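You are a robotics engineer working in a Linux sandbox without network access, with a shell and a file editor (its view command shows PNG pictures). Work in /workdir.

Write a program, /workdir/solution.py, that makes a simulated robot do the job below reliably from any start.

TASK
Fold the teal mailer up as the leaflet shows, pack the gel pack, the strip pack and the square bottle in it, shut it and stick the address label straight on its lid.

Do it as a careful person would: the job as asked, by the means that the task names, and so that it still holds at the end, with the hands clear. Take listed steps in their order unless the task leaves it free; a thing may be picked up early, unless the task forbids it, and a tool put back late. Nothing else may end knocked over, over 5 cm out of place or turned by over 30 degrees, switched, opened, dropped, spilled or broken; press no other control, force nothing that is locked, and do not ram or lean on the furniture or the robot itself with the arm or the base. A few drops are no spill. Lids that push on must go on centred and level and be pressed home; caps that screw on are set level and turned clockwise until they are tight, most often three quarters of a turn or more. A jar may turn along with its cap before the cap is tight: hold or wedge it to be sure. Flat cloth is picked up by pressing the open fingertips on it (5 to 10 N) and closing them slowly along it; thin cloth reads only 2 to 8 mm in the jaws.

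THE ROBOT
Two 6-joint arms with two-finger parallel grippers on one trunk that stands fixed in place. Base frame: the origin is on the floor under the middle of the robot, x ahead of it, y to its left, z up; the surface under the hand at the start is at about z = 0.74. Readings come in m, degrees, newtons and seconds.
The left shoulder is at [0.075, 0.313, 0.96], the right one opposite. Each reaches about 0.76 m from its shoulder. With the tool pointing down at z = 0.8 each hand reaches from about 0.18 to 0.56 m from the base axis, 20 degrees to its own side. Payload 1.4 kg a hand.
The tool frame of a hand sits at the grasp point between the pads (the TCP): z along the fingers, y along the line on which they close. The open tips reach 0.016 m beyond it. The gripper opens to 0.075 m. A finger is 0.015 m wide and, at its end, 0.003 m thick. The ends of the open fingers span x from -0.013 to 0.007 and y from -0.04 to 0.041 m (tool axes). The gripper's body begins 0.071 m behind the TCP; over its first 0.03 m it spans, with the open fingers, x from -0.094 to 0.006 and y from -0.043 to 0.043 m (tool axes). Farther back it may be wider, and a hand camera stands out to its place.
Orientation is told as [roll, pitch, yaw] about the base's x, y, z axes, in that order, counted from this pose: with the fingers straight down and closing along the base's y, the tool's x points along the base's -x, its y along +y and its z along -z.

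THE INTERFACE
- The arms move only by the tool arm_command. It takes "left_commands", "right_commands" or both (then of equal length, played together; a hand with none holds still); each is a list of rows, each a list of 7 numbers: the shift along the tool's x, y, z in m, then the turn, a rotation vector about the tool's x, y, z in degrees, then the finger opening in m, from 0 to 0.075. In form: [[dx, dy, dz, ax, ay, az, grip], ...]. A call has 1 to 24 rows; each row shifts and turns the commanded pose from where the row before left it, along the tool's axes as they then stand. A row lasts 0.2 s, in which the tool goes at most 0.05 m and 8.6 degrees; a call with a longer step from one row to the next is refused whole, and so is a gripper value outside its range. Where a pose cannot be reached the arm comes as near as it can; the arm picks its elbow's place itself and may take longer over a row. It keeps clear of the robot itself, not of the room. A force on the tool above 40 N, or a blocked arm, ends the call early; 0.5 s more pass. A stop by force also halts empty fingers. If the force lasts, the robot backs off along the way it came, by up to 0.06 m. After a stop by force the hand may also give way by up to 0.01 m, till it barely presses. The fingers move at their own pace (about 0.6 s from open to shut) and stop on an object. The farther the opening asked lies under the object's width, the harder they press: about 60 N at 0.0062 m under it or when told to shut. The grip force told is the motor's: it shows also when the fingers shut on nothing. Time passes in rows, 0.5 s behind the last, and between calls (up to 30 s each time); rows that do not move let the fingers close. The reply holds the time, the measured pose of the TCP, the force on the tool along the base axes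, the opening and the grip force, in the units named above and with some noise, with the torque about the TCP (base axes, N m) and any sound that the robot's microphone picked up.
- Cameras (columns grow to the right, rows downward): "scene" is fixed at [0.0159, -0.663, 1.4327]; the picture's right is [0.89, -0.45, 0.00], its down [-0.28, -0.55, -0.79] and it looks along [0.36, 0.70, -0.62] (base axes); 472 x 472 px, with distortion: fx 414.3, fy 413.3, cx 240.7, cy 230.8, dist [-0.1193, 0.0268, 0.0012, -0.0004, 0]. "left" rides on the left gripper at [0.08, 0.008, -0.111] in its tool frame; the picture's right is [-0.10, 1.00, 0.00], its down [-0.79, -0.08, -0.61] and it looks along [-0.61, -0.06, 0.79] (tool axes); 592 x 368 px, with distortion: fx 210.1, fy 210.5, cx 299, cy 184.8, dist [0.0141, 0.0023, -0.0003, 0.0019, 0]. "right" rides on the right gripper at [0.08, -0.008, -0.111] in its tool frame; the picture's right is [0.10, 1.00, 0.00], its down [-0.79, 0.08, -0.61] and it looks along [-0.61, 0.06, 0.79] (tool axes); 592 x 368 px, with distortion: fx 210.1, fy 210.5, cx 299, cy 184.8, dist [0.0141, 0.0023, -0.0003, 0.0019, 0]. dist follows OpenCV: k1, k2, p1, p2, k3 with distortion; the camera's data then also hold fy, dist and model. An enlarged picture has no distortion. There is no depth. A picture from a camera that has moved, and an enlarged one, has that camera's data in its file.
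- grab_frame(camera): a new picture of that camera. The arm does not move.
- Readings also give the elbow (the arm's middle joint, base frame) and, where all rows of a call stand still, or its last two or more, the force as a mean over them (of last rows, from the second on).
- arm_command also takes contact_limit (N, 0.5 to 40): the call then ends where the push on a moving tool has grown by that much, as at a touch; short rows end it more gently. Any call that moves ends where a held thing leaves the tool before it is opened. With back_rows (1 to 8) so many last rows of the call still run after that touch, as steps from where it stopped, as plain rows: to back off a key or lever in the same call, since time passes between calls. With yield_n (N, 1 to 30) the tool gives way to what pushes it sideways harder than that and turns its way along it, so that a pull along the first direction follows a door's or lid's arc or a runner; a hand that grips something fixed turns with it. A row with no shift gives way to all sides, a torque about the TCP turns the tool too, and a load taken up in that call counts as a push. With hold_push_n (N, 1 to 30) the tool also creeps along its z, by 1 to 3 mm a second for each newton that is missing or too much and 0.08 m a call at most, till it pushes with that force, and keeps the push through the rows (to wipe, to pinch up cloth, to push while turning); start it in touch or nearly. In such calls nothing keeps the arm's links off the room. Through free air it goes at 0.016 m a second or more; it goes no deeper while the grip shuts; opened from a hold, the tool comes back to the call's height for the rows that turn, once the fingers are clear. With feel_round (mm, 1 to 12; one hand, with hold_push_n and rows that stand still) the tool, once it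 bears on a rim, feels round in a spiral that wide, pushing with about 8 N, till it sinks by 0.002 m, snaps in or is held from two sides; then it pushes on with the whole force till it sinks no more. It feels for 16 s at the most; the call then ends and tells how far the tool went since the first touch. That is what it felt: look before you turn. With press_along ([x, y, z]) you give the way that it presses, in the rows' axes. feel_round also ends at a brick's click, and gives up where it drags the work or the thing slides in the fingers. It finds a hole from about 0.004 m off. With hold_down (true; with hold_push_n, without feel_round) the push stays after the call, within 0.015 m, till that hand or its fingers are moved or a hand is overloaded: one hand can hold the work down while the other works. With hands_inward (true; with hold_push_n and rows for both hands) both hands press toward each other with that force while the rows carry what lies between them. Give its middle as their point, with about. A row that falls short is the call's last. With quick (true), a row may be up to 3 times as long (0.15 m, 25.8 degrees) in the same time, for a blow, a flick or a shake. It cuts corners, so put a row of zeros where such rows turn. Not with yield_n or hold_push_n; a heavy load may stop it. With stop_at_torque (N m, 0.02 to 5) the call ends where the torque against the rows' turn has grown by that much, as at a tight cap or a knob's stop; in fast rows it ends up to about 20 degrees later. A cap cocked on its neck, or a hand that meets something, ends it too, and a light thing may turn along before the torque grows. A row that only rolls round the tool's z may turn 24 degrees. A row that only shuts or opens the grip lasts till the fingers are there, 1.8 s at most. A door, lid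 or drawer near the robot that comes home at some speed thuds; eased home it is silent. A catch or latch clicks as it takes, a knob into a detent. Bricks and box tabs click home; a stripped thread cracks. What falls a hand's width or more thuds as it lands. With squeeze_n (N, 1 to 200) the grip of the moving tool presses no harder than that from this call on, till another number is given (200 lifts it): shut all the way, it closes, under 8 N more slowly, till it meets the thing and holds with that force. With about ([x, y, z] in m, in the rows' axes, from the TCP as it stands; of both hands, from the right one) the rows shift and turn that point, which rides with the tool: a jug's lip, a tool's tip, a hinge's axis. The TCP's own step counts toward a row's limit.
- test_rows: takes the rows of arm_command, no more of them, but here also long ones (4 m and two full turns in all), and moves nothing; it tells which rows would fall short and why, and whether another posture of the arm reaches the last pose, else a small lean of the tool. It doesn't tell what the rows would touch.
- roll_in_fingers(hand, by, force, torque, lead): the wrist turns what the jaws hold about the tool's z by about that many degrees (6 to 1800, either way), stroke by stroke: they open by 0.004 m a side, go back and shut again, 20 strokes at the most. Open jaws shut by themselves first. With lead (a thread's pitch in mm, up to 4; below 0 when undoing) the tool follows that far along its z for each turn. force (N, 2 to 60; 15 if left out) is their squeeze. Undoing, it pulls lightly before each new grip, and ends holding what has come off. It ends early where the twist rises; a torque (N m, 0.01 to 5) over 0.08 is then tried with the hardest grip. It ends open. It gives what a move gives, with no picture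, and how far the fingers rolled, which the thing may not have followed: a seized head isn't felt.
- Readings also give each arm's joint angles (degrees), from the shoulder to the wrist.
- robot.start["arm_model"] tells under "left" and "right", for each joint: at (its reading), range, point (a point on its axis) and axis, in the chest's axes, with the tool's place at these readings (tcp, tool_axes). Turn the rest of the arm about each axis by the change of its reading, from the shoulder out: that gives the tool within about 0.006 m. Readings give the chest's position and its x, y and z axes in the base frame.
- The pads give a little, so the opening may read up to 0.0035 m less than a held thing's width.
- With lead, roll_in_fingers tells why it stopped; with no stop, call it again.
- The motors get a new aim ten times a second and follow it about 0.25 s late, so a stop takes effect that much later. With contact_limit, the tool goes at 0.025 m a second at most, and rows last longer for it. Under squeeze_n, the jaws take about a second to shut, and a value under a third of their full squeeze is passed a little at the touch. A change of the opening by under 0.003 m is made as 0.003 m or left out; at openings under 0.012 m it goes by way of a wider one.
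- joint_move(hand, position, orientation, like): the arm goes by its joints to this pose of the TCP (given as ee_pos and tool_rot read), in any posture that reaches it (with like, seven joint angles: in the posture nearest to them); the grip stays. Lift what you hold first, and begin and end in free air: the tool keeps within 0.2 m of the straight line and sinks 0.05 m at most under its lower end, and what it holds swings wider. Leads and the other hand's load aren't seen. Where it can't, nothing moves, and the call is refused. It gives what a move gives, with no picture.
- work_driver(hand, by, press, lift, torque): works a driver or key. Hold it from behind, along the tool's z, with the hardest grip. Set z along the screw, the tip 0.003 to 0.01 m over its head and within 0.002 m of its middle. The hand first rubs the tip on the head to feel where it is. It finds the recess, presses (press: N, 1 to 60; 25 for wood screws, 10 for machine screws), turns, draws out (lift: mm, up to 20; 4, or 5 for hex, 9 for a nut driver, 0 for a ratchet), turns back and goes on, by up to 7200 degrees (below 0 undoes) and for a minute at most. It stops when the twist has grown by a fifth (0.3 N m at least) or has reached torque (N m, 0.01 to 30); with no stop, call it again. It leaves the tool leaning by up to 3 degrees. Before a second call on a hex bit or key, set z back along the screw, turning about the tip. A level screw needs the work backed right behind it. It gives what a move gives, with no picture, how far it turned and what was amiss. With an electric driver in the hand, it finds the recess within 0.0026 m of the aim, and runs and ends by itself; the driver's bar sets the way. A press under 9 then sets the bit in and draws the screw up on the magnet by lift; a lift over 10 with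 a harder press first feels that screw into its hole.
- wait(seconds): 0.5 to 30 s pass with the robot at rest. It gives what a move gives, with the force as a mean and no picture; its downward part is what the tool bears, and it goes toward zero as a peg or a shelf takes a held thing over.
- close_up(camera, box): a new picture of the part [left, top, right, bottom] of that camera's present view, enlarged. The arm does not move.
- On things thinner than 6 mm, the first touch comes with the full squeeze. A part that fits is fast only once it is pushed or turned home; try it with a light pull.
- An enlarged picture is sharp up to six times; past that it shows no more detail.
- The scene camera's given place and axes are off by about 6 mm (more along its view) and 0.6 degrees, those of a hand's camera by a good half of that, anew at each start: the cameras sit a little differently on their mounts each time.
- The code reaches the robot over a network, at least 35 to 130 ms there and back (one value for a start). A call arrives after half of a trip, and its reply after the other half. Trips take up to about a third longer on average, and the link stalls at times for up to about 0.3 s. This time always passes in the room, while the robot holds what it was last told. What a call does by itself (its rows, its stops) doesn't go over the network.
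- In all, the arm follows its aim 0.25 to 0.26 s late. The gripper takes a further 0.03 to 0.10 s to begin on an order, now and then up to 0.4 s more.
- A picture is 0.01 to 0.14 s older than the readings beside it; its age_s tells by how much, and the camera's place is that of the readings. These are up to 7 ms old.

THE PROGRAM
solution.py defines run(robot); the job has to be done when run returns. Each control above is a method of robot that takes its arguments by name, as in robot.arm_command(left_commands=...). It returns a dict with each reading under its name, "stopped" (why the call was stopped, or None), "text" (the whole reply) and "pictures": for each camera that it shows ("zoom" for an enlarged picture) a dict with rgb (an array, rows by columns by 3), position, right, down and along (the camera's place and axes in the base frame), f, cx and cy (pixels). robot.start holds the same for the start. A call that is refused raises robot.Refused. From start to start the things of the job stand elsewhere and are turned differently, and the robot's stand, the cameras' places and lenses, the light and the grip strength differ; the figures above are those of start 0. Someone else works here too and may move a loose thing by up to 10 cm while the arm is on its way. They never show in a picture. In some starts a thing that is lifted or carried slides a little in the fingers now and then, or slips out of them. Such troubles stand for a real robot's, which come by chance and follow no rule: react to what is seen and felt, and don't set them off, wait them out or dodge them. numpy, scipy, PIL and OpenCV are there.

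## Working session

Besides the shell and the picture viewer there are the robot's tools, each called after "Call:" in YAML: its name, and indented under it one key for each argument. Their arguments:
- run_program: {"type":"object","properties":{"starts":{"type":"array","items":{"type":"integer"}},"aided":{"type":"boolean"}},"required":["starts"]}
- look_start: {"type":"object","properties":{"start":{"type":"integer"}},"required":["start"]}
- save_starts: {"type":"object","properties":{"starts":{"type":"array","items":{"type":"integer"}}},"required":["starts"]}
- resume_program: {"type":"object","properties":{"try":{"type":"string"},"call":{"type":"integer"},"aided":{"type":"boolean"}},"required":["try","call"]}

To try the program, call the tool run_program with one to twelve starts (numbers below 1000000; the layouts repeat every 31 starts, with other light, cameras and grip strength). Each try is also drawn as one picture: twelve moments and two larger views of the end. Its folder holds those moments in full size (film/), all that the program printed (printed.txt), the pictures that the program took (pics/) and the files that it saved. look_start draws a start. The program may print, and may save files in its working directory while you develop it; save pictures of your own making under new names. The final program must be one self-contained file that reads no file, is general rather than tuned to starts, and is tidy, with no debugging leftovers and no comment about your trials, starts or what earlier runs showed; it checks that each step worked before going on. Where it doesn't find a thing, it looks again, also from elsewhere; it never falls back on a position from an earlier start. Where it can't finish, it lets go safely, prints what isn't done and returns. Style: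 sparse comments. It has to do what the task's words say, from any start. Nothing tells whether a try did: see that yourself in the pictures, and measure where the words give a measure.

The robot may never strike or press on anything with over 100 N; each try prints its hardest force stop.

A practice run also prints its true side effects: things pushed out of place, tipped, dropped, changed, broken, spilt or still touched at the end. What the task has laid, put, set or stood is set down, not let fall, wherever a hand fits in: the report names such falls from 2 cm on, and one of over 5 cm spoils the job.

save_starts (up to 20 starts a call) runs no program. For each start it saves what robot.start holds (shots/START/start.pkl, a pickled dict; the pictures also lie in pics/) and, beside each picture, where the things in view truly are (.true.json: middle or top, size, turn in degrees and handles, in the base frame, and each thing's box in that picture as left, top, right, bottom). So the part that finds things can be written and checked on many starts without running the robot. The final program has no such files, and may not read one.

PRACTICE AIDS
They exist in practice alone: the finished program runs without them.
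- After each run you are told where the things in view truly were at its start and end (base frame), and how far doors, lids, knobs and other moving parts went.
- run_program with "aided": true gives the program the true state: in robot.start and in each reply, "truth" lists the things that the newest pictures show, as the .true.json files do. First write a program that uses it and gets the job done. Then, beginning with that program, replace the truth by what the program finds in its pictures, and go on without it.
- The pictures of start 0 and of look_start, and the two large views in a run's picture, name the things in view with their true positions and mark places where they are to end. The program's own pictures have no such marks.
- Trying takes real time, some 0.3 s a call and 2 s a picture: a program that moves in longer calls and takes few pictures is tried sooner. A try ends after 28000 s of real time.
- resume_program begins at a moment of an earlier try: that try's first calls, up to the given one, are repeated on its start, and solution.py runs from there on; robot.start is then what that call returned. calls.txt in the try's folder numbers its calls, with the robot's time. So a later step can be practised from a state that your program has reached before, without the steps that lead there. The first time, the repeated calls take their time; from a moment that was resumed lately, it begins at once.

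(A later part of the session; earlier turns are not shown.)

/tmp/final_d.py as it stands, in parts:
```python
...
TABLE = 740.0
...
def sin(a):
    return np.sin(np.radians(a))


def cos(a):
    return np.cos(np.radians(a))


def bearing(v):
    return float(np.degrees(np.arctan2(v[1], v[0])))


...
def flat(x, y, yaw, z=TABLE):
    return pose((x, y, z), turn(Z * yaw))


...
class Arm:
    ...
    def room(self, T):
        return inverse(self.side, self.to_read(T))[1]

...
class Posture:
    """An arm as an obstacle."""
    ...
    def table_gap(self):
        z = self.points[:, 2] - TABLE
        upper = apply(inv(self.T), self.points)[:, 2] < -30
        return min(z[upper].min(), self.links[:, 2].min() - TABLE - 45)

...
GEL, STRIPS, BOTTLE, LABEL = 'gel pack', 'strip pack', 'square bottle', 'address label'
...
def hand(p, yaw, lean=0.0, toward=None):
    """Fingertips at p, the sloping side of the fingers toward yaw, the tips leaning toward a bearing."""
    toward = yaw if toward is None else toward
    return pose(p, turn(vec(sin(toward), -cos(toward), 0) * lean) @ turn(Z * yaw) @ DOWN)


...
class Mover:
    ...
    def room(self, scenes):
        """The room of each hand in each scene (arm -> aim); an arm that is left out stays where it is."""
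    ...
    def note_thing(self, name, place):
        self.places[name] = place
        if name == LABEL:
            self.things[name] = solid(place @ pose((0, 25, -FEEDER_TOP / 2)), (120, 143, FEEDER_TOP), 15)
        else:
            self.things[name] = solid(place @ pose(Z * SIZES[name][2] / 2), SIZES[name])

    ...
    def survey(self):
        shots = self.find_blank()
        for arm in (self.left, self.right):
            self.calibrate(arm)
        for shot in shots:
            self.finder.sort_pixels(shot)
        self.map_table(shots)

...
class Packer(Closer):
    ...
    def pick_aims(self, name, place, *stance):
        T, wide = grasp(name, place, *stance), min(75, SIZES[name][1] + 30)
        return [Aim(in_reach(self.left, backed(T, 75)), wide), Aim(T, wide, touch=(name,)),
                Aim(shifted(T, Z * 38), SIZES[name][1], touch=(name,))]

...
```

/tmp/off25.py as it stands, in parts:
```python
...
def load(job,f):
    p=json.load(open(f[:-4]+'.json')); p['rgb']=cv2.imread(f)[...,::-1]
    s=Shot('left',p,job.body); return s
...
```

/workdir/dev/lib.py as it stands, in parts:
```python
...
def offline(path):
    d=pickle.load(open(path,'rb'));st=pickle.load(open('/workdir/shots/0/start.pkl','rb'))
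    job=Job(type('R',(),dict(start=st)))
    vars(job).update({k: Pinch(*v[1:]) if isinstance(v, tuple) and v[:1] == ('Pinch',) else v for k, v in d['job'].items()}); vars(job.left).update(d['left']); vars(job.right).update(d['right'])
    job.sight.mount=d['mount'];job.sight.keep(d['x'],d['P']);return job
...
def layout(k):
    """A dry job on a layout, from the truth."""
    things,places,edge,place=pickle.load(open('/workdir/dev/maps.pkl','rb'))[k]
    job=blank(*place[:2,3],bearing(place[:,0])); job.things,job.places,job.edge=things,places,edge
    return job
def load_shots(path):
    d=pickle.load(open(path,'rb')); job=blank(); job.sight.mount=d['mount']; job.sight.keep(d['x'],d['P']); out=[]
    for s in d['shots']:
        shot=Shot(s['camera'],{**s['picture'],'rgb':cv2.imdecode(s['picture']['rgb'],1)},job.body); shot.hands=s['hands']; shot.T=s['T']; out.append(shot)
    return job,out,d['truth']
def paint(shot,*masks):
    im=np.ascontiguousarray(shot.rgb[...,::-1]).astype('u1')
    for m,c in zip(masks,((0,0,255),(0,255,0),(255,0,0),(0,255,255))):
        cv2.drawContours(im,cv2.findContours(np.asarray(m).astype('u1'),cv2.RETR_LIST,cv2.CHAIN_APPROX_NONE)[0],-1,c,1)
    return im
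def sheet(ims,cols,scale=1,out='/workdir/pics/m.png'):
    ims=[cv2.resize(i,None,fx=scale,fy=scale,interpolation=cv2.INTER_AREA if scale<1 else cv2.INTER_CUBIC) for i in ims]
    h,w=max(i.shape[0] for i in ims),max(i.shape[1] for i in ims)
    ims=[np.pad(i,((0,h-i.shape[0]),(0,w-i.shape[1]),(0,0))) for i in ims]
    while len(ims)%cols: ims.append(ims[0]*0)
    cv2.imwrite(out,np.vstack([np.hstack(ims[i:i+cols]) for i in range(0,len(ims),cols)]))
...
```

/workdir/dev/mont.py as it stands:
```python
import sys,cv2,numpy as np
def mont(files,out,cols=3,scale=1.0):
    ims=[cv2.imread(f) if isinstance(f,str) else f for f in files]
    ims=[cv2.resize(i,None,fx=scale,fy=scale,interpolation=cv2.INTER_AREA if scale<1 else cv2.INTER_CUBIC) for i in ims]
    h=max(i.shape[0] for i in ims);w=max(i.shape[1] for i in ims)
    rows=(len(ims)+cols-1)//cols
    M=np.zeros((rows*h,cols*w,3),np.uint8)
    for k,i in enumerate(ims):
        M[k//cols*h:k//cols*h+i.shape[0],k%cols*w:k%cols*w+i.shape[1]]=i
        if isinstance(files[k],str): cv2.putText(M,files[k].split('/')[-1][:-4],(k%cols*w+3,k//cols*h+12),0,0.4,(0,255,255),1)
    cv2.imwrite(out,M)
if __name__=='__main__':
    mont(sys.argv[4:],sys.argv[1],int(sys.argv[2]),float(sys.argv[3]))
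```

View /workdir/pics/m.png

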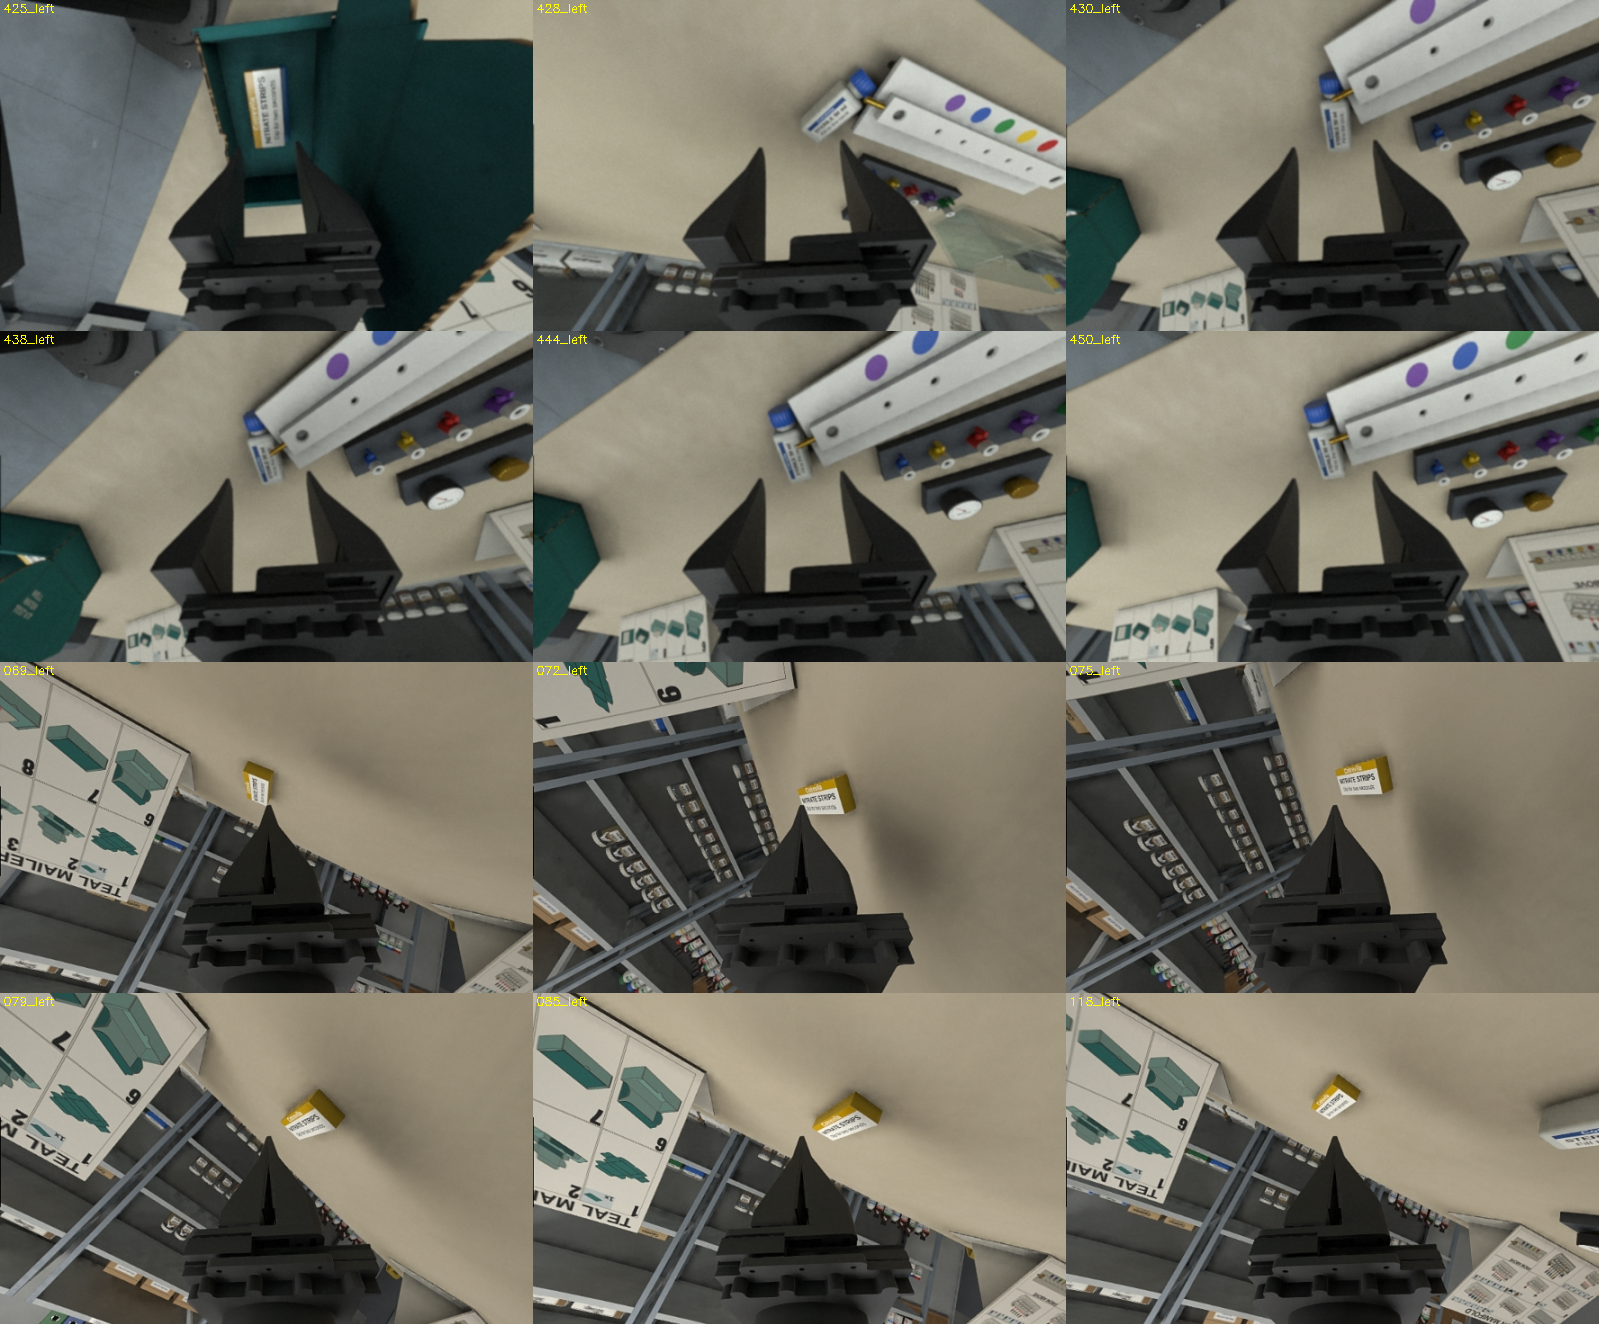

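```bash
cd /workdir && cat src/c_room.py && cat runs/151_start1041/pics/003_right.json | head -40 && sed -n 1,60p src/d_sight.py
```

```text
def panel_points(outline, step=6.0):
    rim = [a + t * (b - a) for a, b in zip(outline, np.roll(outline, -1, 0))
           for t in np.arange(0, 1, step / np.linalg.norm(b - a))]
    low, high = outline.min(0), outline.max(0)
    inside = [(x, y, HALF) for x in np.arange(low[0] + 4, high[0], 9) for y in np.arange(low[1] + 4, high[1], 9)
              if cv2.pointPolygonTest(outline[:, :2].astype('f4'), (x, y), False) > 0]
    return np.array(rim + inside)


POINTS = {name: panel_points(panel[3]) for name, panel in PANELS.items()}


# ---------------------------------------------------------------- room for the hands

NOTHING = np.zeros((0, 3))


def block(xs, ys, zs):
    return np.array([(x, y, z) for x in xs for y in ys for z in zs], float)


def solid(T, size, step=10.0):
    """Points that fill a cuboid."""
    return apply(T, block(*(np.linspace(-s / 2, s / 2, int(s / step) + 2) for s in size)))


CASING = [block((-94, 6), (-48, 48), (-117, -80)), block((-76, -12), (-32, 32), (-215, -117)),
          block((66, 100), (-22, 22), (-150, -115)), block((-20, 70), (-8, 8), (-140, -120))]
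FINGER_CUTS = [block((x, 6), (0, t), (z,)) for z, x, t in ((0, -6, 3), (-22, -24, 8), (-45, -48, 18), (-62, -92, 27),
                                                           (-80, -94, 28))]
FINGER = [np.vstack(pair) for pair in zip(FINGER_CUTS, FINGER_CUTS[1:])]
CASING_FACES, FINGER_FACES = ([np.unique(ConvexHull(part).equations.round(6), axis=0) for part in parts]
                              for parts in (CASING, FINGER))
CASING_POINTS = np.unique(np.vstack([(p[:, None] + p).reshape(-1, 3) / 2 for p in CASING]), axis=0)
BULK, BULK_RADII = np.array([(87, -8, -136), (-44, -6, -195), (-37, -2, -59)]), vec(31, 52, 88)


def fingers(width):
    return [(part + Y * width / 2) * (1, s, 1) for s in (1, -1) for part in FINGER]


def hand_points(T, width):
    return apply(T, np.vstack([CASING_POINTS] + fingers(width)))


def outside(faces, p):
    return min((p @ H[:, :3].T + H[:, 3]).max(1).min() for H in faces) if len(p) else 50.0


def hand_gaps(T, width, points):
    """How far the nearest of the points lies from the gripper's casing and from its fingers."""
    p = apply(inv(T), points)
    p = p[(abs(p - (0, 0, -105)) < (130, 90, 140)).all(1)]
    near = p[(p[:, 2] > -100) & (p[:, 0] < 30)]
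    return (outside(CASING_FACES, p[p[:, 2] < -50]),
            outside(FINGER_FACES, np.c_[near[:, 0], abs(near[:, 1]) - width / 2, near[:, 2]]))


def link_points(side, T):
    """Points along the middle of the wrist's motor, the wrist and the forearm."""
    q = inverse(side, T)[0]
    out, wrist = vec(cos(q[0]), sin(q[0]), 0), apply(T, WRIST - TIP)
    pitch = q[1] + q[2] + q[3] - 180
    knuckle = wrist + DROP * (out * sin(pitch) + Z * cos(pitch))
    elbow = vec(60, 300 * side, 960) + out * (20 + UPPER * sin(q[1])) + Z * UPPER * cos(q[1])
    motor = wrist + 65 * (out * cos(pitch) - Z * sin(pitch))
    return np.vstack([np.linspace(motor, wrist, 3), (wrist + knuckle) / 2, np.linspace(knuckle, elbow, 8)])


class Posture:
    """An arm as an obstacle."""

    def __init__(self, side, T, width):
        self.T, self.width, self.points, self.links = T, width, hand_points(T, width), link_points(side, T)

    def gap(self, other):
        gaps = [np.linalg.norm(self.links[:, None] - other.links, axis=2).min() - 100]
        for a, b in ((self, other), (other, self)):
            gaps += [*hand_gaps(a.T, a.width, b.points), np.linalg.norm(a.points[:, None] - b.links, axis=2).min() - 52]
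        return min(gaps)

    def link_gap(self, points):
        return np.linalg.norm(self.links[:7, None] - points[::3], axis=2).min(initial=90) - 40

    def table_gap(self):
        z = self.points[:, 2] - TABLE
        upper = apply(inv(self.T), self.points)[:, 2] < -30
        return min(z[upper].min(), self.links[:, 2].min() - TABLE - 45)

    def trunk_gap(self):
        x, y, z = apply(self.T, BULK).T
        gaps = [np.linalg.norm(np.maximum(v, 0), axis=0) + np.minimum(v.max(0), 0)
                for v in (np.array([x - 150, z - 845]), np.array([x - 100, abs(abs(y) - 300) - 40, z - 962]))]
        return (np.minimum(*gaps) - BULK_RADII).min()


def search(misses, usual, spread, tries=24):
    """The values within the spread that miss least, with a slight liking for the usual ones."""
    usual, spread = np.array(usual, float), np.array(spread, float)

    def residuals(u):
        return np.r_[misses(usual + u * spread), 0.25 * u]

    def cost(u):
        return np.square(residuals(u)).sum()

    best = np.zeros(len(usual))
    if cost(best) > 0.02:
        best = least_squares(residuals, best, jac=lambda u: slopes(residuals, u), bounds=(-1, 1), max_nfev=10,
                             ftol=0.02).x
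    if cost(best) > 1:
        guess = min(np.random.default_rng(0).uniform(-0.8, 0.8, (tries, len(usual))), key=cost)
        best = min(best, least_squares(residuals, guess, jac=lambda u: slopes(residuals, u), bounds=(-1, 1),
                                       max_nfev=10, ftol=0.02).x, key=cost)
    return usual + best * spread


def slopes(function, x, step=0.03):
    here = function(x)
    return np.array([function(x + d) - here for d in np.eye(len(x)) * step]).T / step


{"position": [0.2213, -0.3066, 1.1352], "right": [-0.1005, 0.9949, -0.0104], "down": [0.7894, 0.0861, 0.6079], "along": [0.6056, 0.0529, -0.794], "f": 210.1, "cx": 299.0, "cy": 184.8, "fy": 210.5, "dist": [0.0141, 0.0023, -0.0003, 0.0019, 0], "model": "radial", "age_s": 0.018}# ---------------------------------------------------------------- seeing

CELL = 4.0
GRID = np.dstack(np.meshgrid(np.arange(-150, 1100, CELL), np.arange(-750, 750, CELL), TABLE, indexing='ij'))


def stencil(outlines, yaw):
    size = int(np.linalg.norm(np.vstack(outlines)[:, :2], axis=1).max() / CELL) + 2
    out = np.zeros((2 * size + 1, 2 * size + 1), 'f4')
    for outline in outlines:
        corners = (outline @ turn(Z * yaw).T)[:, 1::-1] / CELL + size
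        cv2.fillConvexPoly(out, cv2.convexHull(np.round(corners).astype('i4')), 1)
    return out


def mean_under(layer, mask):
    return cv2.filter2D(layer.astype('f4'), -1, mask / mask.sum(), borderType=cv2.BORDER_CONSTANT)


def best_place(scores, step):
    """The best score and its place, where scores(yaw) rates each cell of the grid."""
    score, (j, i), yaw = max((*cv2.minMaxLoc(scores(yaw))[1::2], yaw) for yaw in range(0, 360, step))
    return score, flat(*GRID[i, j, :2], yaw)


def given_pose(picture):
    u, _, v = np.linalg.svd(np.array([picture['right'], picture['down'], picture['along']]).T)
    return pose(np.array(picture['position']) * 1000, u @ v)


def sample(image, uv):
    uv = np.clip(uv, -50, 5000).astype('f4')
    grid = uv if uv.ndim == 3 else uv[None]
    out = cv2.remap(image, grid[..., 0], grid[..., 1], cv2.INTER_LINEAR, borderMode=cv2.BORDER_REPLICATE)
    return out if uv.ndim == 3 else out[0]


class Shot:
    def __init__(self, camera, picture, body):
        self.camera, self.picture = camera, picture
        self.rgb = np.asarray(picture['rgb'], 'f4')
        r, g, b = cv2.split(self.rgb)
        self.teal = g - r - np.maximum(0, b - g)
        self.light = (r + g + b) / 3
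        self.card = (cv2.blur(self.teal, (3, 3)) > 0.2 * cv2.blur(g, (3, 3)) + 3).astype('f4')
        self.vote = self.card - ((r > 1.1 * b) & (self.light > 80))
        self.given = given_pose(picture)
        self.hands = {arm.name: (arm.read, arm.width) for arm in (body.left, body.right)}
        self.T = self.given

    def project(self, points, T=None):
        c = self.picture
        d = apply(inv(self.T if T is None else T), points)
        z = np.maximum(d[..., 2], 1)
        x, y = d[..., 0] / z, d[..., 1] / z
        k1, k2, p1, p2, _ = c.get('dist', [0] * 5)
        r2 = np.minimum(x * x + y * y, 3.5)
        g = 1 + k1 * r2 + k2 * r2 * r2
        return np.stack([c['f'] * (x * g + 2 * p1 * x * y + p2 * (r2 + 2 * np.minimum(x * x, 4))) + c['cx'],
                         c.get('fy', c['f']) * (y * g + p1 * (r2 + 2 * np.minimum(y * y, 4)) + 2 * p2 * x * y)
```

```bash
cd /workdir && cat > /tmp/r1.py <<'E'
exec(open('/workdir/dev/lib.py').read())
job=layout(14); arm=job.left
print({k:len(v) for k,v in job.things.items()})
for z in (7,17,30):
  for yaw in (0,30,60,90,-60,-90,180):
    best=(0,)
    for lean in range(20,80,4):
      for r in range(560,780,4):
        T=hand((60+r*cos(-7),300+r*sin(-7),TABLE+z),-7+yaw,lean,-7)
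        if arm.room(T)>2 and Posture(1,T,0).table_gap()>3: best=max(best,(r,lean))
    print(z,yaw,best)
job=layout(25); arm=job.left
for dx,dy in ((0,0),(0,-8),(0,-16),(0,-25)):
  job.note_thing(BOTTLE,flat(426+dx,448+dy,175))
  for flip in (0,180):
    print(dx,dy,flip,job.room([{arm:a} for a in job.pick_aims(BOTTLE,job.places[BOTTLE],flip,43)]).min(0))
c=job.things['clutter']; print(c[c[:,1]<500][:,:2].min(0),c[c[:,1]<500][:,:2].max(0))
E
python3 /tmp/r1.py
```

```text
{'border': 278, 'leaflet': 888, 'gel pack': 198, 'strip pack': 150, 'square bottle': 250, 'address label': 770, 'clutter': 399}
7 0 (692, 48)
7 30 (696, 48)
7 60 (740, 60)
7 90 (748, 60)
7 -60 (740, 60)
7 -90 (748, 60)
7 180 (0,)
17 0 (708, 52)
17 30 (712, 52)
17 60 (748, 64)
17 90 (752, 64)
17 -60 (748, 64)
17 -90 (752, 64)
17 180 (0,)
30 0 (720, 56)
30 30 (724, 56)
30 60 (756, 68)
30 90 (764, 72)
30 -60 (756, 68)
30 -90 (764, 72)
30 180 (0,)
0 0 0 [-45.3  32.9 195.3  50.   20.5  50. ]
0 0 180 [33.9 32.9 43.9 24.3  8.8 50. ]
0 -8 0 [-46.   32.9 195.3  50.   28.2  50. ]
0 -8 180 [32.7 32.9 43.9 24.8 12.5 50. ]
0 -16 0 [-46.8  32.9 195.3  50.   35.7  50. ]
0 -16 180 [31.5 32.9 43.9 24.8 14.9 50. ]
0 -25 0 [-47.6  32.9 195.3  50.   44.1  50. ]
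0 -25 180 [30.3 32.9 43.9 30.2 22.2 50. ]Traceback (most recent call last):
  File "/tmp/r1.py", line 17, in <module>
    c=job.things['clutter']; print(c[c[:,1]<500][:,:2].min(0),c[c[:,1]<500][:,:2].max(0))
                                   ~~~~~~~~~~~~~~~~~~~~~~~^^^
    return umr_minimum(a, axis, None, out, keepdims, initial, where)
ValueError: zero-size array to reduction operation minimum which has no identity
```

Call:
save_starts:
  starts: [1041,2000,2001,2002,2003,2004,2005,2006,2007,2008,2009,2010,2011,2012,2013,2014,2015,2016,2017,2018]

```text
shots/1041: start.pkl, pics/000_scene.true.json, pics/000_right.true.json, pics/000_left.true.json
shots/2000: start.pkl, pics/000_scene.true.json, pics/000_right.true.json, pics/000_left.true.json
shots/2001: start.pkl, pics/000_scene.true.json, pics/000_right.true.json, pics/000_left.true.json
shots/2002: start.pkl, pics/000_scene.true.json, pics/000_right.true.json, pics/000_left.true.json
shots/2003: start.pkl, pics/000_scene.true.json, pics/000_right.true.json, pics/000_left.true.json
shots/2004: start.pkl, pics/000_scene.true.json, pics/000_right.true.json, pics/000_left.true.json
shots/2005: start.pkl, pics/000_scene.true.json, pics/000_right.true.json, pics/000_left.true.json
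shots/2006: start.pkl, pics/000_scene.true.json, pics/000_right.true.json, pics/000_left.true.json
shots/2007: start.pkl, pics/000_scene.true.json, pics/000_right.true.json, pics/000_left.true.json
shots/2008: start.pkl, pics/000_scene.true.json, pics/000_right.true.json, pics/000_left.true.json
shots/2009: start.pkl, pics/000_scene.true.json, pics/000_right.true.json, pics/000_left.true.json
shots/2010: start.pkl, pics/000_scene.true.json, pics/000_right.true.json, pics/000_left.true.json
shots/2011: start.pkl, pics/000_scene.true.json, pics/000_right.true.json, pics/000_left.true.json
shots/2012: start.pkl, pics/000_scene.true.json, pics/000_right.true.json, pics/000_left.true.json
shots/2013: start.pkl, pics/000_scene.true.json, pics/000_right.true.json, pics/000_left.true.json
shots/2014: start.pkl, pics/000_scene.true.json, pics/000_right.true.json, pics/000_left.true.json
shots/2015: start.pkl, pics/000_scene.true.json, pics/000_right.true.json, pics/000_left.true.json
shots/2016: start.pkl, pics/000_scene.true.json, pics/000_right.true.json, pics/000_left.true.json
shots/2017: start.pkl, pics/000_scene.true.json, pics/000_right.true.json, pics/000_left.true.json
shots/2018: start.pkl, pics/000_scene.true.json, pics/000_right.true.json, pics/000_left.true.json
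```

```bash
cd /workdir && rm -f pics/m.png && cat > /tmp/r2.py <<'E'
exec(open('/workdir/dev/lib.py').read())
job=offline('/workdir/runs/150_start1017/state_make_room.pkl')
im=np.full((700,800,3),255,'u1')
for k,c in zip(job.things,((0,0,0),(200,0,200),(255,0,0),(0,200,200),(0,150,0),(100,100,100),(0,0,255))):
    for p in job.things[k]: cv2.circle(im,(int(750-p[1]),int(850-p[0])),1,c,-1)
    print(k,job.things[k].min(0),job.things[k].max(0))
for k,v in job.places.items(): print(k,v[:3,3],bearing(v[:,0]))
cv2.circle(im,(750-448,850-426),8,(0,0,0),1)
j,shots,t=load_shots(glob.glob('/workdir/runs/150_start1017/shots_*survey.pkl')[0])
sheet([im,np.vstack([paint(shots[0]),paint(shots[2])])],2)
E
python3 /tmp/r2.py; grep -n -i "manifold" shots/25/pics/*.true.json | head -3 | cut -c1-100; python3 - <<'E'
import json,glob
for f in glob.glob('/workdir/shots/25/pics/*.true.json'):
    d=json.load(open(f))
    for t in (d if isinstance(d,list) else d.get('things',d)):
        if isinstance(t,dict) and 'mailer' not in t.get('name',''): print({k:v for k,v in t.items() if k!='box'})
E
```

```text
border [ 338. -702.  740.] [1082.  746.  740.]
leaflet [ 626.5 -446.   755. ] [1139.  446.  930.]
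address label [ 561.9 -569.4  740. ] [ 726.7 -422.3  815. ]
clutter [358. 502. 740.] [622. 746. 780.]
square bottle [381.7 410.8 740. ] [470.3 479.2 770. ]
strip pack [494.2 354.2 740. ] [567.8 445.8 757. ]
gel pack [450.  461.7 740. ] [552.  548.3 757. ]
gel pack [501. 505. 740.] 150.0
strip pack [531. 400. 740.] -120.00000000000001
square bottle [426. 445. 740.] -149.99999999999997
address label [ 619.9 -501.1  815. ] -78.00000000000001
{'name': 'gel pack', 'centre': [0.649, 0.195, 0.748], 'size': [0.09, 0.048, 0.017], 'yaw': 21.0, 'tilt': 0, 'foot_top_z': [0.74, 0.757]}
{'name': 'strip pack', 'centre': [0.532, 0.152, 0.748], 'size': [0.085, 0.036, 0.017], 'yaw': -115.0, 'tilt': 0, 'foot_top_z': [0.74, 0.757]}
{'name': 'square bottle', 'centre': [0.396, 0.109, 0.755], 'size': [0.085, 0.03, 0.03], 'yaw': -140.0, 'tilt': 0, 'foot_top_z': [0.74, 0.77]}
{'name': 'address label', 'centre': [0.613, -0.503, 0.815], 'size': [0.092, 0.092, 0.0], 'yaw': -80.0, 'tilt': 0, 'foot_top_z': [0.814, 0.816]}
{'name': 'gel pack', 'centre': [0.649, 0.195, 0.748], 'size': [0.09, 0.048, 0.017], 'yaw': 21.0, 'tilt': 0, 'foot_top_z': [0.74, 0.757]}
{'name': 'strip pack', 'centre': [0.532, 0.152, 0.748], 'size': [0.085, 0.036, 0.017], 'yaw': -115.0, 'tilt': 0, 'foot_top_z': [0.74, 0.757]}
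{'name': 'square bottle', 'centre': [0.396, 0.109, 0.755], 'size': [0.085, 0.03, 0.03], 'yaw': -140.0, 'tilt': 0, 'foot_top_z': [0.74, 0.77]}
{'name': 'address label', 'centre': [0.613, -0.503, 0.815], 'size': [0.092, 0.092, 0.0], 'yaw': -80.0, 'tilt': 0, 'foot_top_z': [0.814, 0.816]}
{'name': 'gel pack', 'centre': [0.649, 0.195, 0.748], 'size': [0.09, 0.048, 0.017], 'yaw': 21.0, 'tilt': 0, 'foot_top_z': [0.74, 0.757]}
{'name': 'strip pack', 'centre': [0.532, 0.152, 0.748], 'size': [0.085, 0.036, 0.017], 'yaw': -115.0, 'tilt': 0, 'foot_top_z': [0.74, 0.757]}
{'name': 'square bottle', 'centre': [0.396, 0.109, 0.755], 'size': [0.085, 0.03, 0.03], 'yaw': -140.0, 'tilt': 0, 'foot_top_z': [0.74, 0.77]}
{'name': 'address label', 'centre': [0.613, -0.503, 0.815], 'size': [0.092, 0.092, 0.0], 'yaw': -80.0, 'tilt': 0, 'foot_top_z': [0.814, 0.816]}
```

View /workdir/pics/m.png

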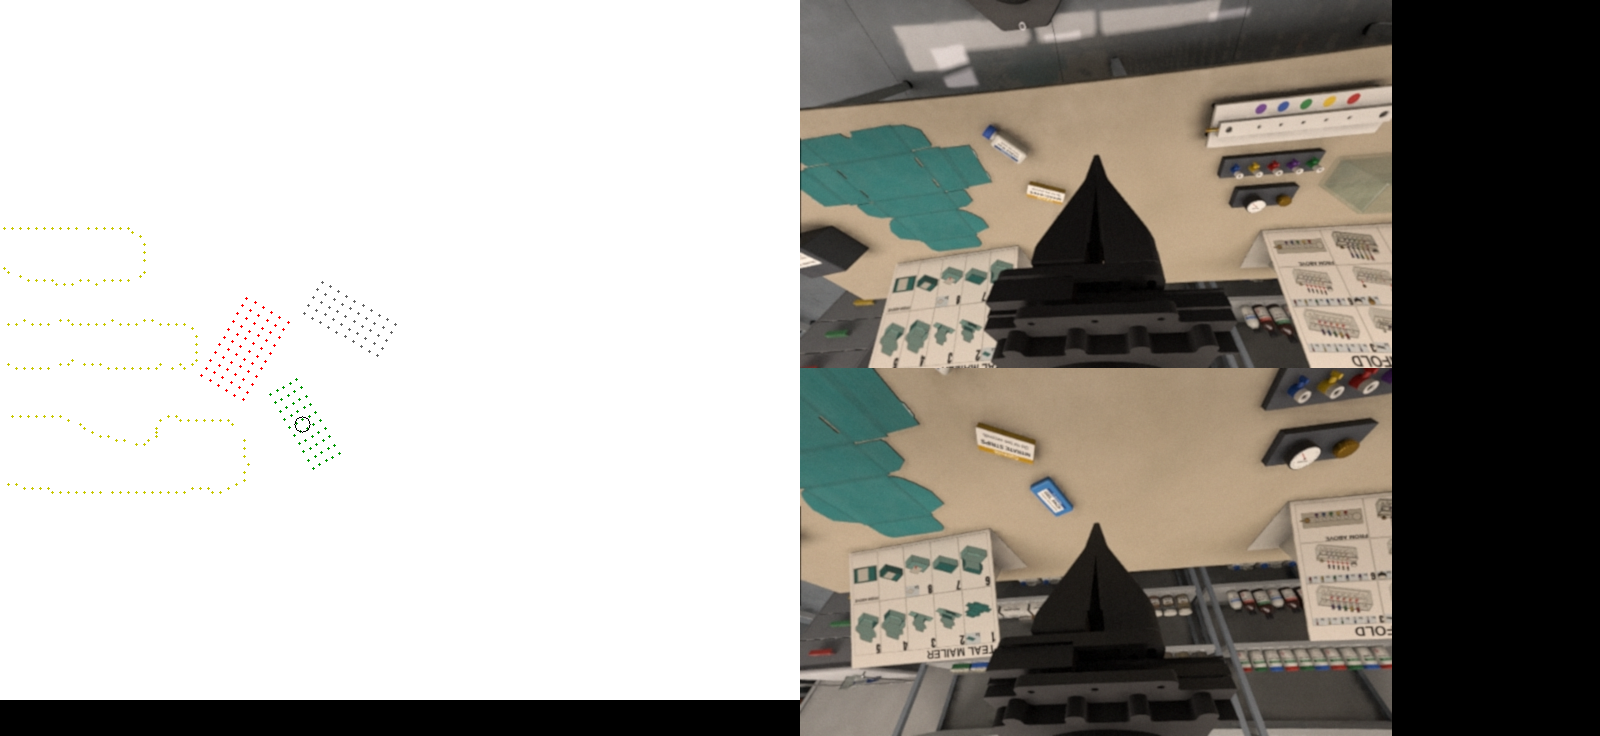

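```bash
cd /workdir && rm -f pics/m.png && ls runs/151_start1048/pics | grep left.png | head -22 | tr '\n' ' '; ls runs/151_start1048/film; P=runs/151_start1048/pics; python3 dev/mont.py pics/m.png 3 0.9 $(ls $P/*_left.png | sed -n 9,14p) $P/381_left.png $P/405_left.png $P/428_left.png
```

```text
000_left.png 002_left.png 005_left.png 009_left.png 015_left.png 017_left.png 020_left.png 022_left.png 039_left.png 056_left.png 072_left.png 138_left.png 153_left.png 160_left.png 292_left.png 305_left.png 319_left.png 325_left.png 333_left.png 337_left.png 370_left.png 377_left.png 00_0s.png
01_19s.png
02_52s.png
03_88s.png
04_120s.png
05_158s.png
06_199s.png
07_285s.png
08_364s.png
09_504s.png
10_624s.png
11_744s.png
```

View /workdir/pics/m.png

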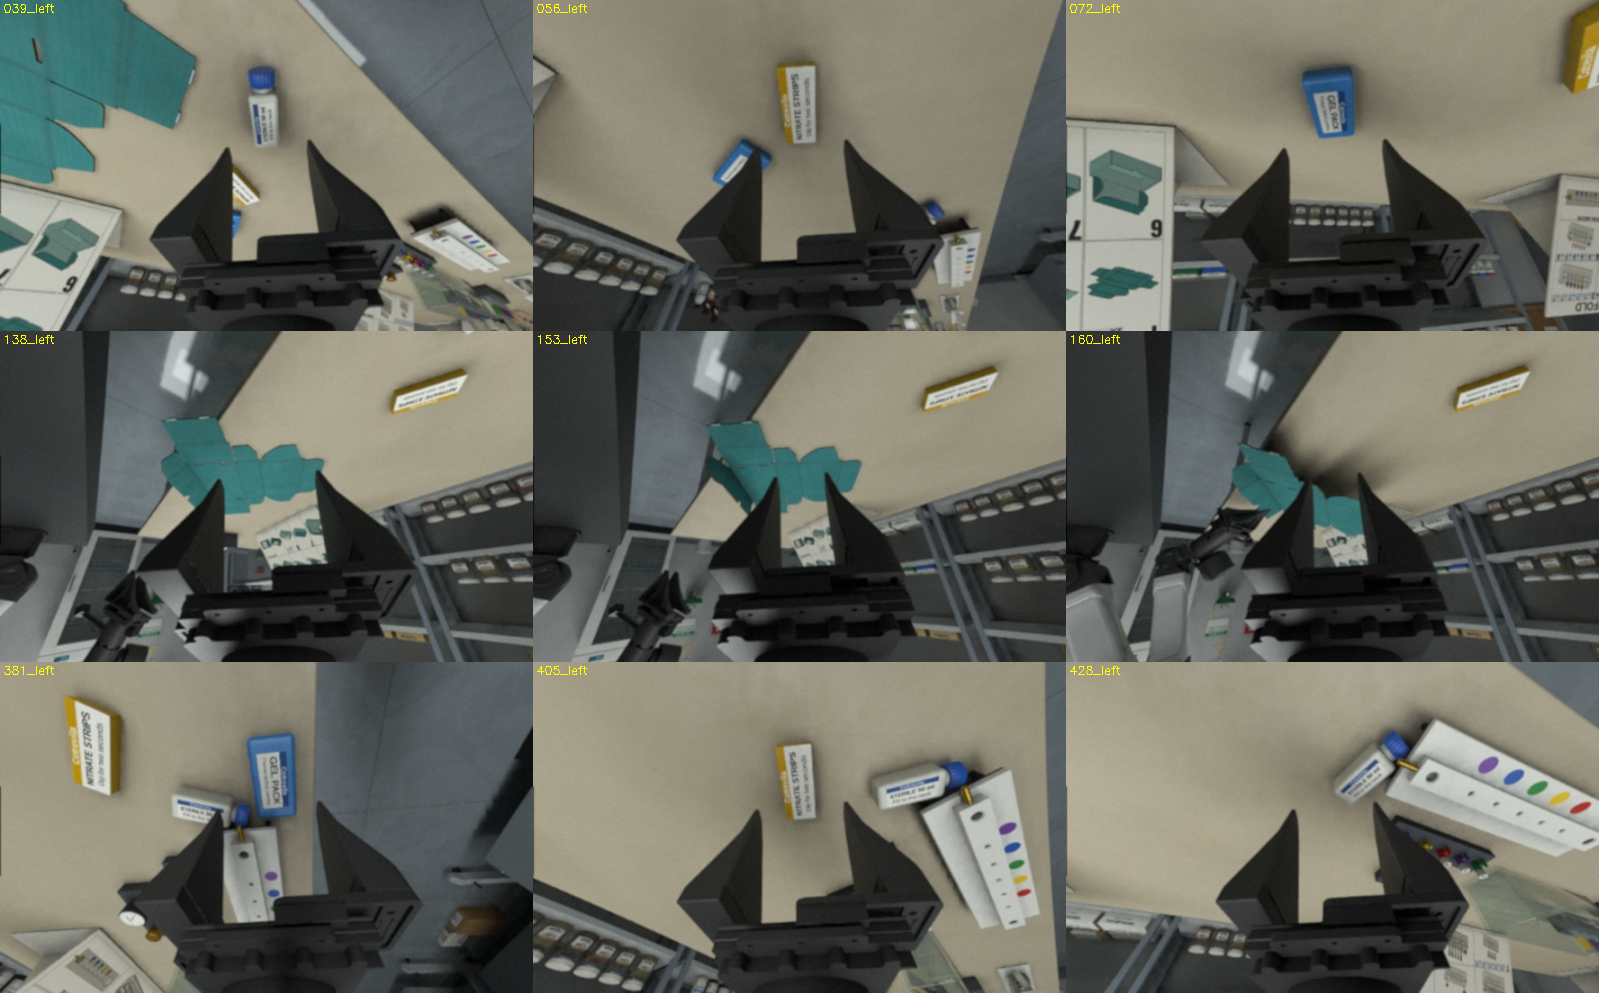

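```bash
cd /workdir && sed -n 60,300p src/d_sight.py; grep -n "1\.1 \* b\|vote" src/*.py | cut -c1-160
```

```text
                         c.get('fy', c['f']) * (y * g + p1 * (r2 + 2 * np.minimum(y * y, 4)) + 2 * p2 * x * y)
                         + c['cy']], -1)

    def rays(self, uv):
        c = self.picture
        K = np.array([[c['f'], 0, c['cx']], [0, c.get('fy', c['f']), c['cy']], [0, 0, 1]])
        xy = cv2.undistortPoints(np.asarray(uv, float).reshape(-1, 1, 2), K, np.array(c.get('dist', [0.0] * 5)))[:, 0]
        return np.c_[xy, np.ones(len(xy))] @ self.T[:3, :3].T

    def on_level(self, uv, z):
        d = self.rays(uv)
        return self.T[:3, 3] + d * ((z - self.T[2, 3]) / d[:, 2:])

    def covered(self, placed):
        mask = np.zeros(self.teal.shape, 'u1')
        for name, T in zip(NAMES, placed):
            corners = apply(T, PANELS[name][3])
            if apply(inv(self.T), corners)[:, 2].min() > 20:
                cv2.fillConvexPoly(mask, np.round(self.project(corners)).astype('i4'), 1)
        return mask

    def overlap(self, place, folds):
        """How well the mailer, placed and folded like this, would cover the teal in the picture and not the table."""
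        mask = self.covered([place @ T for T in frames(folds).values()])
        return (self.vote * mask).sum() / max(self.card.sum(), 0.05 * mask.size)

    def within(self, uv, border=4):
        h, w = self.teal.shape
        return (uv[..., 0] > border) & (uv[..., 0] < w - border) & (uv[..., 1] > border) & (uv[..., 1] < h - border)


def through_card(eye, points, placed, own):
    """Which points are hidden from the eye by another panel."""
    hidden = np.zeros(len(points), bool)
    for k, name in enumerate(NAMES):
        back = inv(placed[k])
        e, p = apply(back, eye), apply(back, points)
        t = (HALF - e[2]) / (p[:, 2] - e[2] + 1e-9)
        hit = e[:2] + t[:, None] * (p - e)[:, :2]
        corners = PANELS[name][3][:, :2]
        along = unit(np.roll(corners, -1, 0) - corners)
        normal = np.c_[along[:, 1], -along[:, 0]]
        inside = (hit @ normal.T - (corners * normal).sum(1)).max(1) < 2
        hidden |= inside & (t > 0) & (t < 1) & (own != k)
    return hidden


class Sight:
    """Keeps one estimate of the joint offsets, the camera mounts, the mailer's place and its folds."""
    BIAS = {'left': slice(0, 6), 'right': slice(6, 12)}
    MOUNT = {'left': slice(12, 18), 'right': slice(18, 24), 'scene': slice(24, 30)}
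    PLACE, FOLDS, SIZE = slice(30, 36), slice(36, 52), 52
    PLAY = vec(0.17, 0.1, 0.15, 0.2, 0.12, 0.25)

    def __init__(self, robot, body):
        self.robot, self.body = robot, body
        self.x = np.zeros(self.SIZE)
        spread = [1, 1, 1, 2, 2, 2.5] * 2 + [3, 3, 3, 0.4, 0.4, 0.4] * 2 + [7, 7, 12, 0.7, 0.7, 0.7] + [0.01] * 22
        self.P = np.diag(np.square(spread))
        self.mount = {name: inv(getattr(body, name).read) @ given_pose(robot.start['pictures'][name]) for name in SIDE}

    def place_of(self, x):
        px, py, yaw, lift, *tilt = x[self.PLACE]
        return flat(px, py, yaw, TABLE + lift) @ pose(R=turn((*tilt, 0)))

    @property
    def place(self):
        return self.place_of(self.x)

    @property
    def folds(self):
        return dict(zip(CREASES, self.x[self.FOLDS]))

    def reset(self, i, value, spread):
        self.P[i, :] = self.P[:, i] = 0
        self.x[i], self.P[i, i] = value, spread ** 2

    def expect(self, name, angle, spread):
        self.reset(self.FOLDS.start + CREASES.index(name), angle, spread)

    def expect_place(self, T, spread):
        for k, (value, scale) in enumerate(((T[0, 3], 1), (T[1, 3], 1), (bearing(T[:, 0]), 0.5))):
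            self.reset(self.PLACE.start + k, value, spread * scale)

    def camera_of(self, shot, x, play=0):
        m = x[self.MOUNT[shot.camera]]
        fix = pose(m[:3], turn(m[3:]))
        if shot.camera == 'scene':
            return shot.given @ fix
        hand = getattr(self.body, shot.camera).to_true(shot.hands[shot.camera][0], x[self.BIAS[shot.camera]] + play)
        return hand @ self.mount[shot.camera] @ fix

    def shoot(self, camera, box=None):
        if box is None:
            picture = self.body.hear(self.robot.grab_frame(camera=camera))['pictures'][camera]
        else:
            picture = self.body.hear(self.robot.close_up(camera=camera, box=[int(v) for v in box]))['pictures']['zoom']
        shot = Shot(camera, picture, self.body)
        shot.T = self.camera_of(shot, self.x)
        return shot

    def zoom(self, camera, points, margin=8):
        """An enlarged picture around these points."""
        whole = Shot(camera, self.robot.start['pictures'][camera], self.body)
        uv = whole.project(points, self.camera_of(whole, self.x))
        size = np.array(whole.teal.shape[::-1])
        low, high = np.clip(uv.min(0) - margin, 0, size), np.clip(uv.max(0) + margin, 0, size)
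        span = size * max(((high - low) / size).max(), 0.17)
        if span[0] > 0.85 * size[0]:
            return self.shoot(camera)
        corner = np.clip((low + high - span) / 2, 0, size - span)
        return self.shoot(camera, [*corner, *(corner + span)])

    def hand_mask(self, shot, grow=5):
        mask = np.zeros(shot.teal.shape, 'u1')
        for name, (read, width) in shot.hands.items():
            T = getattr(self.body, name).to_true(read)
            for k, part in enumerate(CASING + fingers(width)):
                points = apply(T, part)
                if (name != shot.camera or k not in (1, 2, 3)) and apply(inv(shot.T), points)[:, 2].min() > 5:
                    cv2.fillConvexPoly(mask, cv2.convexHull(np.clip(shot.project(points), -3e3, 3e3).astype('i4')), 1)
        return cv2.dilate(mask, np.ones((grow, grow), 'u1')).astype('f4')

    def keep(self, x, P):
        self.x, self.P = x[:self.SIZE].copy(), P[:self.SIZE, :self.SIZE].copy()
        for name in SIDE:
            getattr(self.body, name).bias = self.x[self.BIAS[name]].copy()

    def see_fingertips(self, arm):
        """Finds how the camera sits on its mount from the tips of the open fingers."""
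        tips = np.array([(4.5, s * (arm.width / 2 + 1), 0) for s in (1, -1)])
        shot = self.zoom(arm.name, apply(arm.at, tips), 30)
        level = np.percentile(shot.rgb[..., 1], 70)
        dark = cv2.morphologyEx((cv2.blur(shot.rgb[..., 1], (3, 3)) < 0.6 * level).astype('u1'), cv2.MORPH_OPEN,
                                np.ones((5, 5), 'u1'))
        _, blobs = cv2.connectedComponents(dark)
        seen = []
        for tip in tips:
            end, root = shot.project(apply(arm.at, [tip, tip + (-4, np.sign(tip[1]) * 3, -28)]))
            u, v = np.clip(root, 0, np.array(dark.shape[::-1]) - 1).astype(int)
            pixels = np.argwhere(blobs == blobs[v, u])[:, ::-1]
            reach = pixels @ unit(end - root)
            seen.append(pixels[reach > reach.max() - 3].mean(0) + 2 * unit(end - root))
            if not dark[v, u] or np.linalg.norm(seen[-1] - end) > 0.085 * shot.picture['f']:
                return False

        def miss(x):
            return (shot.project(apply(arm.to_true(arm.read, x[self.BIAS[arm.name]]), tips),
                                 self.camera_of(shot, x)) - seen).ravel() / 1.5

        J = np.array([(miss(self.x + d) - miss(self.x)) * 100 for d in np.eye(self.SIZE) / 100]).T
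        S = np.linalg.inv(J @ self.P @ J.T + np.eye(4))
        if miss(self.x) @ S @ miss(self.x) > 25:
            return False
        gain = self.P @ J.T @ S
        self.keep(self.x - gain @ miss(self.x), self.P - gain @ J @ self.P)
        return True

    def find_blank(self, shots):
        """Searches the whole table for the flat blank; returns the share of it that was seen."""
        votes = [sample(shot.vote, uv) * shot.within(uv) for shot in shots for uv in [shot.project(GRID)]]
        votes = sum(votes) / np.maximum(sum(map(abs, votes)), 1)
        outlines = [panel[3] for panel in PANELS.values()]
        score, place = best_place(lambda yaw: mean_under(votes, stencil(outlines, yaw)), 3)
        self.expect_place(place, 20)
        return score

    def panels_of(self, x):
        place = self.place_of(x)
        return np.array([place @ T for T in frames(dict(zip(CREASES, x[self.FOLDS]))).values()])

    def match_edges(self, shot, placed, reach):
        """Pairs visible points of the cut edges with edges in the picture."""
        eye = shot.T[:3, 3]
        T = placed[EDGE_PANEL]
        world = np.einsum('nij,nj->ni', T[:, :3, :3], EDGE_AT) + T[:, :3, 3]
        face = np.sign(((eye - world) * T[:, :3, 2]).sum(1))[:, None] * HALF
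        local, world = EDGE_AT + face * Z, world + face * T[:, :3, 2]
        out = np.einsum('nij,nj->ni', T[:, :3, :3], EDGE_OUT)
        uv = shot.project(world)
        along = shot.project(world + np.cross(T[:, :3, 2], out)) - uv
        n = unit(np.c_[along[:, 1], -along[:, 0]])
        n *= np.sign(((shot.project(world + out) - uv) * n).sum(1))[:, None]
        ok = shot.within(uv) & ~through_card(eye, world, placed, EDGE_PANEL) & (sample(shot.masked, uv) < 0.5)
        slots = (abs(EDGE_AT[:, :2]) < (95, 50)).all(1) & (self.folds['back'] < 30)
        ok &= (sample(shot.covered(placed), uv + 4 * n) == 0) | slots
        steps = np.arange(-reach, reach + 0.1, 0.5)
        line, d = uv[:, None] + n[:, None] * steps[:, None], n[:, None]
        drop = sample(shot.teal, line - d) - sample(shot.teal, line + d)
        fair = (sample(shot.card, line - 2.5 * d) > 0.5) & (sample(shot.card, line + 2.5 * d) < 0.5) \
            & (sample(shot.masked, line + 2 * d) < 0.5) & shot.within(line)
        k = (drop * fair * (1 - 0.4 * abs(steps) / reach)).argmax(1)
        peak = (drop * fair)[np.arange(len(k)), k]
        w = np.maximum(drop - peak[:, None] / 2, 0) * (abs(steps - steps[k][:, None]) < 2)
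        found = uv + n * ((w * steps).sum(1) / (w.sum(1) + 1e-9))[:, None]
        shown = ok.sum()
        ok &= peak > 8
        return EDGE_PANEL[ok], local[ok], found[ok], n[ok], shown

    def fit(self, shots, reaches=(10, 7, 5, 3, 3)):
        """Fits the estimate to the pictures; returns the share of the visible outline that agrees."""
        size = self.SIZE + 6 * len(shots)
        x = prior = np.r_[self.x, np.zeros(size - self.SIZE)]
        weight = np.diag(np.r_[np.zeros(self.SIZE), np.tile(self.PLAY, len(shots)) ** -2.0])
        weight[:self.SIZE, :self.SIZE] = np.linalg.inv(self.P)

        def cameras(x):
            return [self.camera_of(shot, x, play) for shot, play in zip(shots, x[self.SIZE:].reshape(-1, 6))]

        def misses(eyes, placed):
            out = []
            for shot, eye, (k, local, found, n, _) in zip(shots, eyes, pairs):
                world = np.einsum('nij,nj->ni', placed[k, :3, :3], local) + placed[k, :3, 3]
                out.append(((shot.project(world, eye) - found) * n).sum(1))
            return np.concatenate(out)

        for shot, eye in zip(shots, cameras(x)):
            shot.T = eye
            shot.masked = self.hand_mask(shot)
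        for reach in reaches:
            eyes, placed = cameras(x), self.panels_of(x)
            for shot, eye in zip(shots, eyes):
                shot.T = eye
            pairs = [self.match_edges(shot, placed, reach) for shot in shots]
            r = misses(eyes, placed)
            J = np.array([(misses(eyes, self.panels_of(x + d)) if self.PLACE.start <= i < self.SIZE else
                           misses(cameras(x + d), placed)) - r for i, d in enumerate(np.eye(size) / 100)]).T * 100
            step = np.zeros(size)
            for scale in (reach, reach / 2, reach / 4, reach / 5):
                w = 1 / (1 + ((r + J @ step) / scale) ** 2) / (0.6 * reach) ** 2
                H = weight + J.T @ (J * w[:, None])
                step = -np.linalg.solve(H, weight @ (x - prior) + J.T @ (w * r))
            x = x + step
        for shot, eye in zip(shots, cameras(x)):
            shot.T = eye
        share = (abs(r + J @ step) < 1.5).sum() / max(40, sum(pair[4] for pair in pairs))
        if share > 0.4:
            self.keep(x, np.linalg.inv(H))
        return share


src/d_sight.py:46:        self.vote = self.card - ((r > 1.1 * b) & (self.light > 80))
src/d_sight.py:84:        return (self.vote * mask).sum() / max(self.card.sum(), 0.05 * mask.size)
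src/d_sight.py:220:        votes = [sample(shot.vote, uv) * shot.within(uv) for shot in shots for uv in [shot.project(GRID)]]
src/d_sight.py:221:        votes = sum(votes) / np.maximum(sum(map(abs, votes)), 1)
src/d_sight.py:223:        score, place = best_place(lambda yaw: mean_under(votes, stencil(outlines, yaw)), 3)
src/d_things.py:57:        bare = (shot.rays(uv)[:, 2] < 0) & (abs(x - 500) < 150) & (abs(y) < 550) & (r > 1.1 * b) & (b > 0.55 * r) & (g > 80)
```

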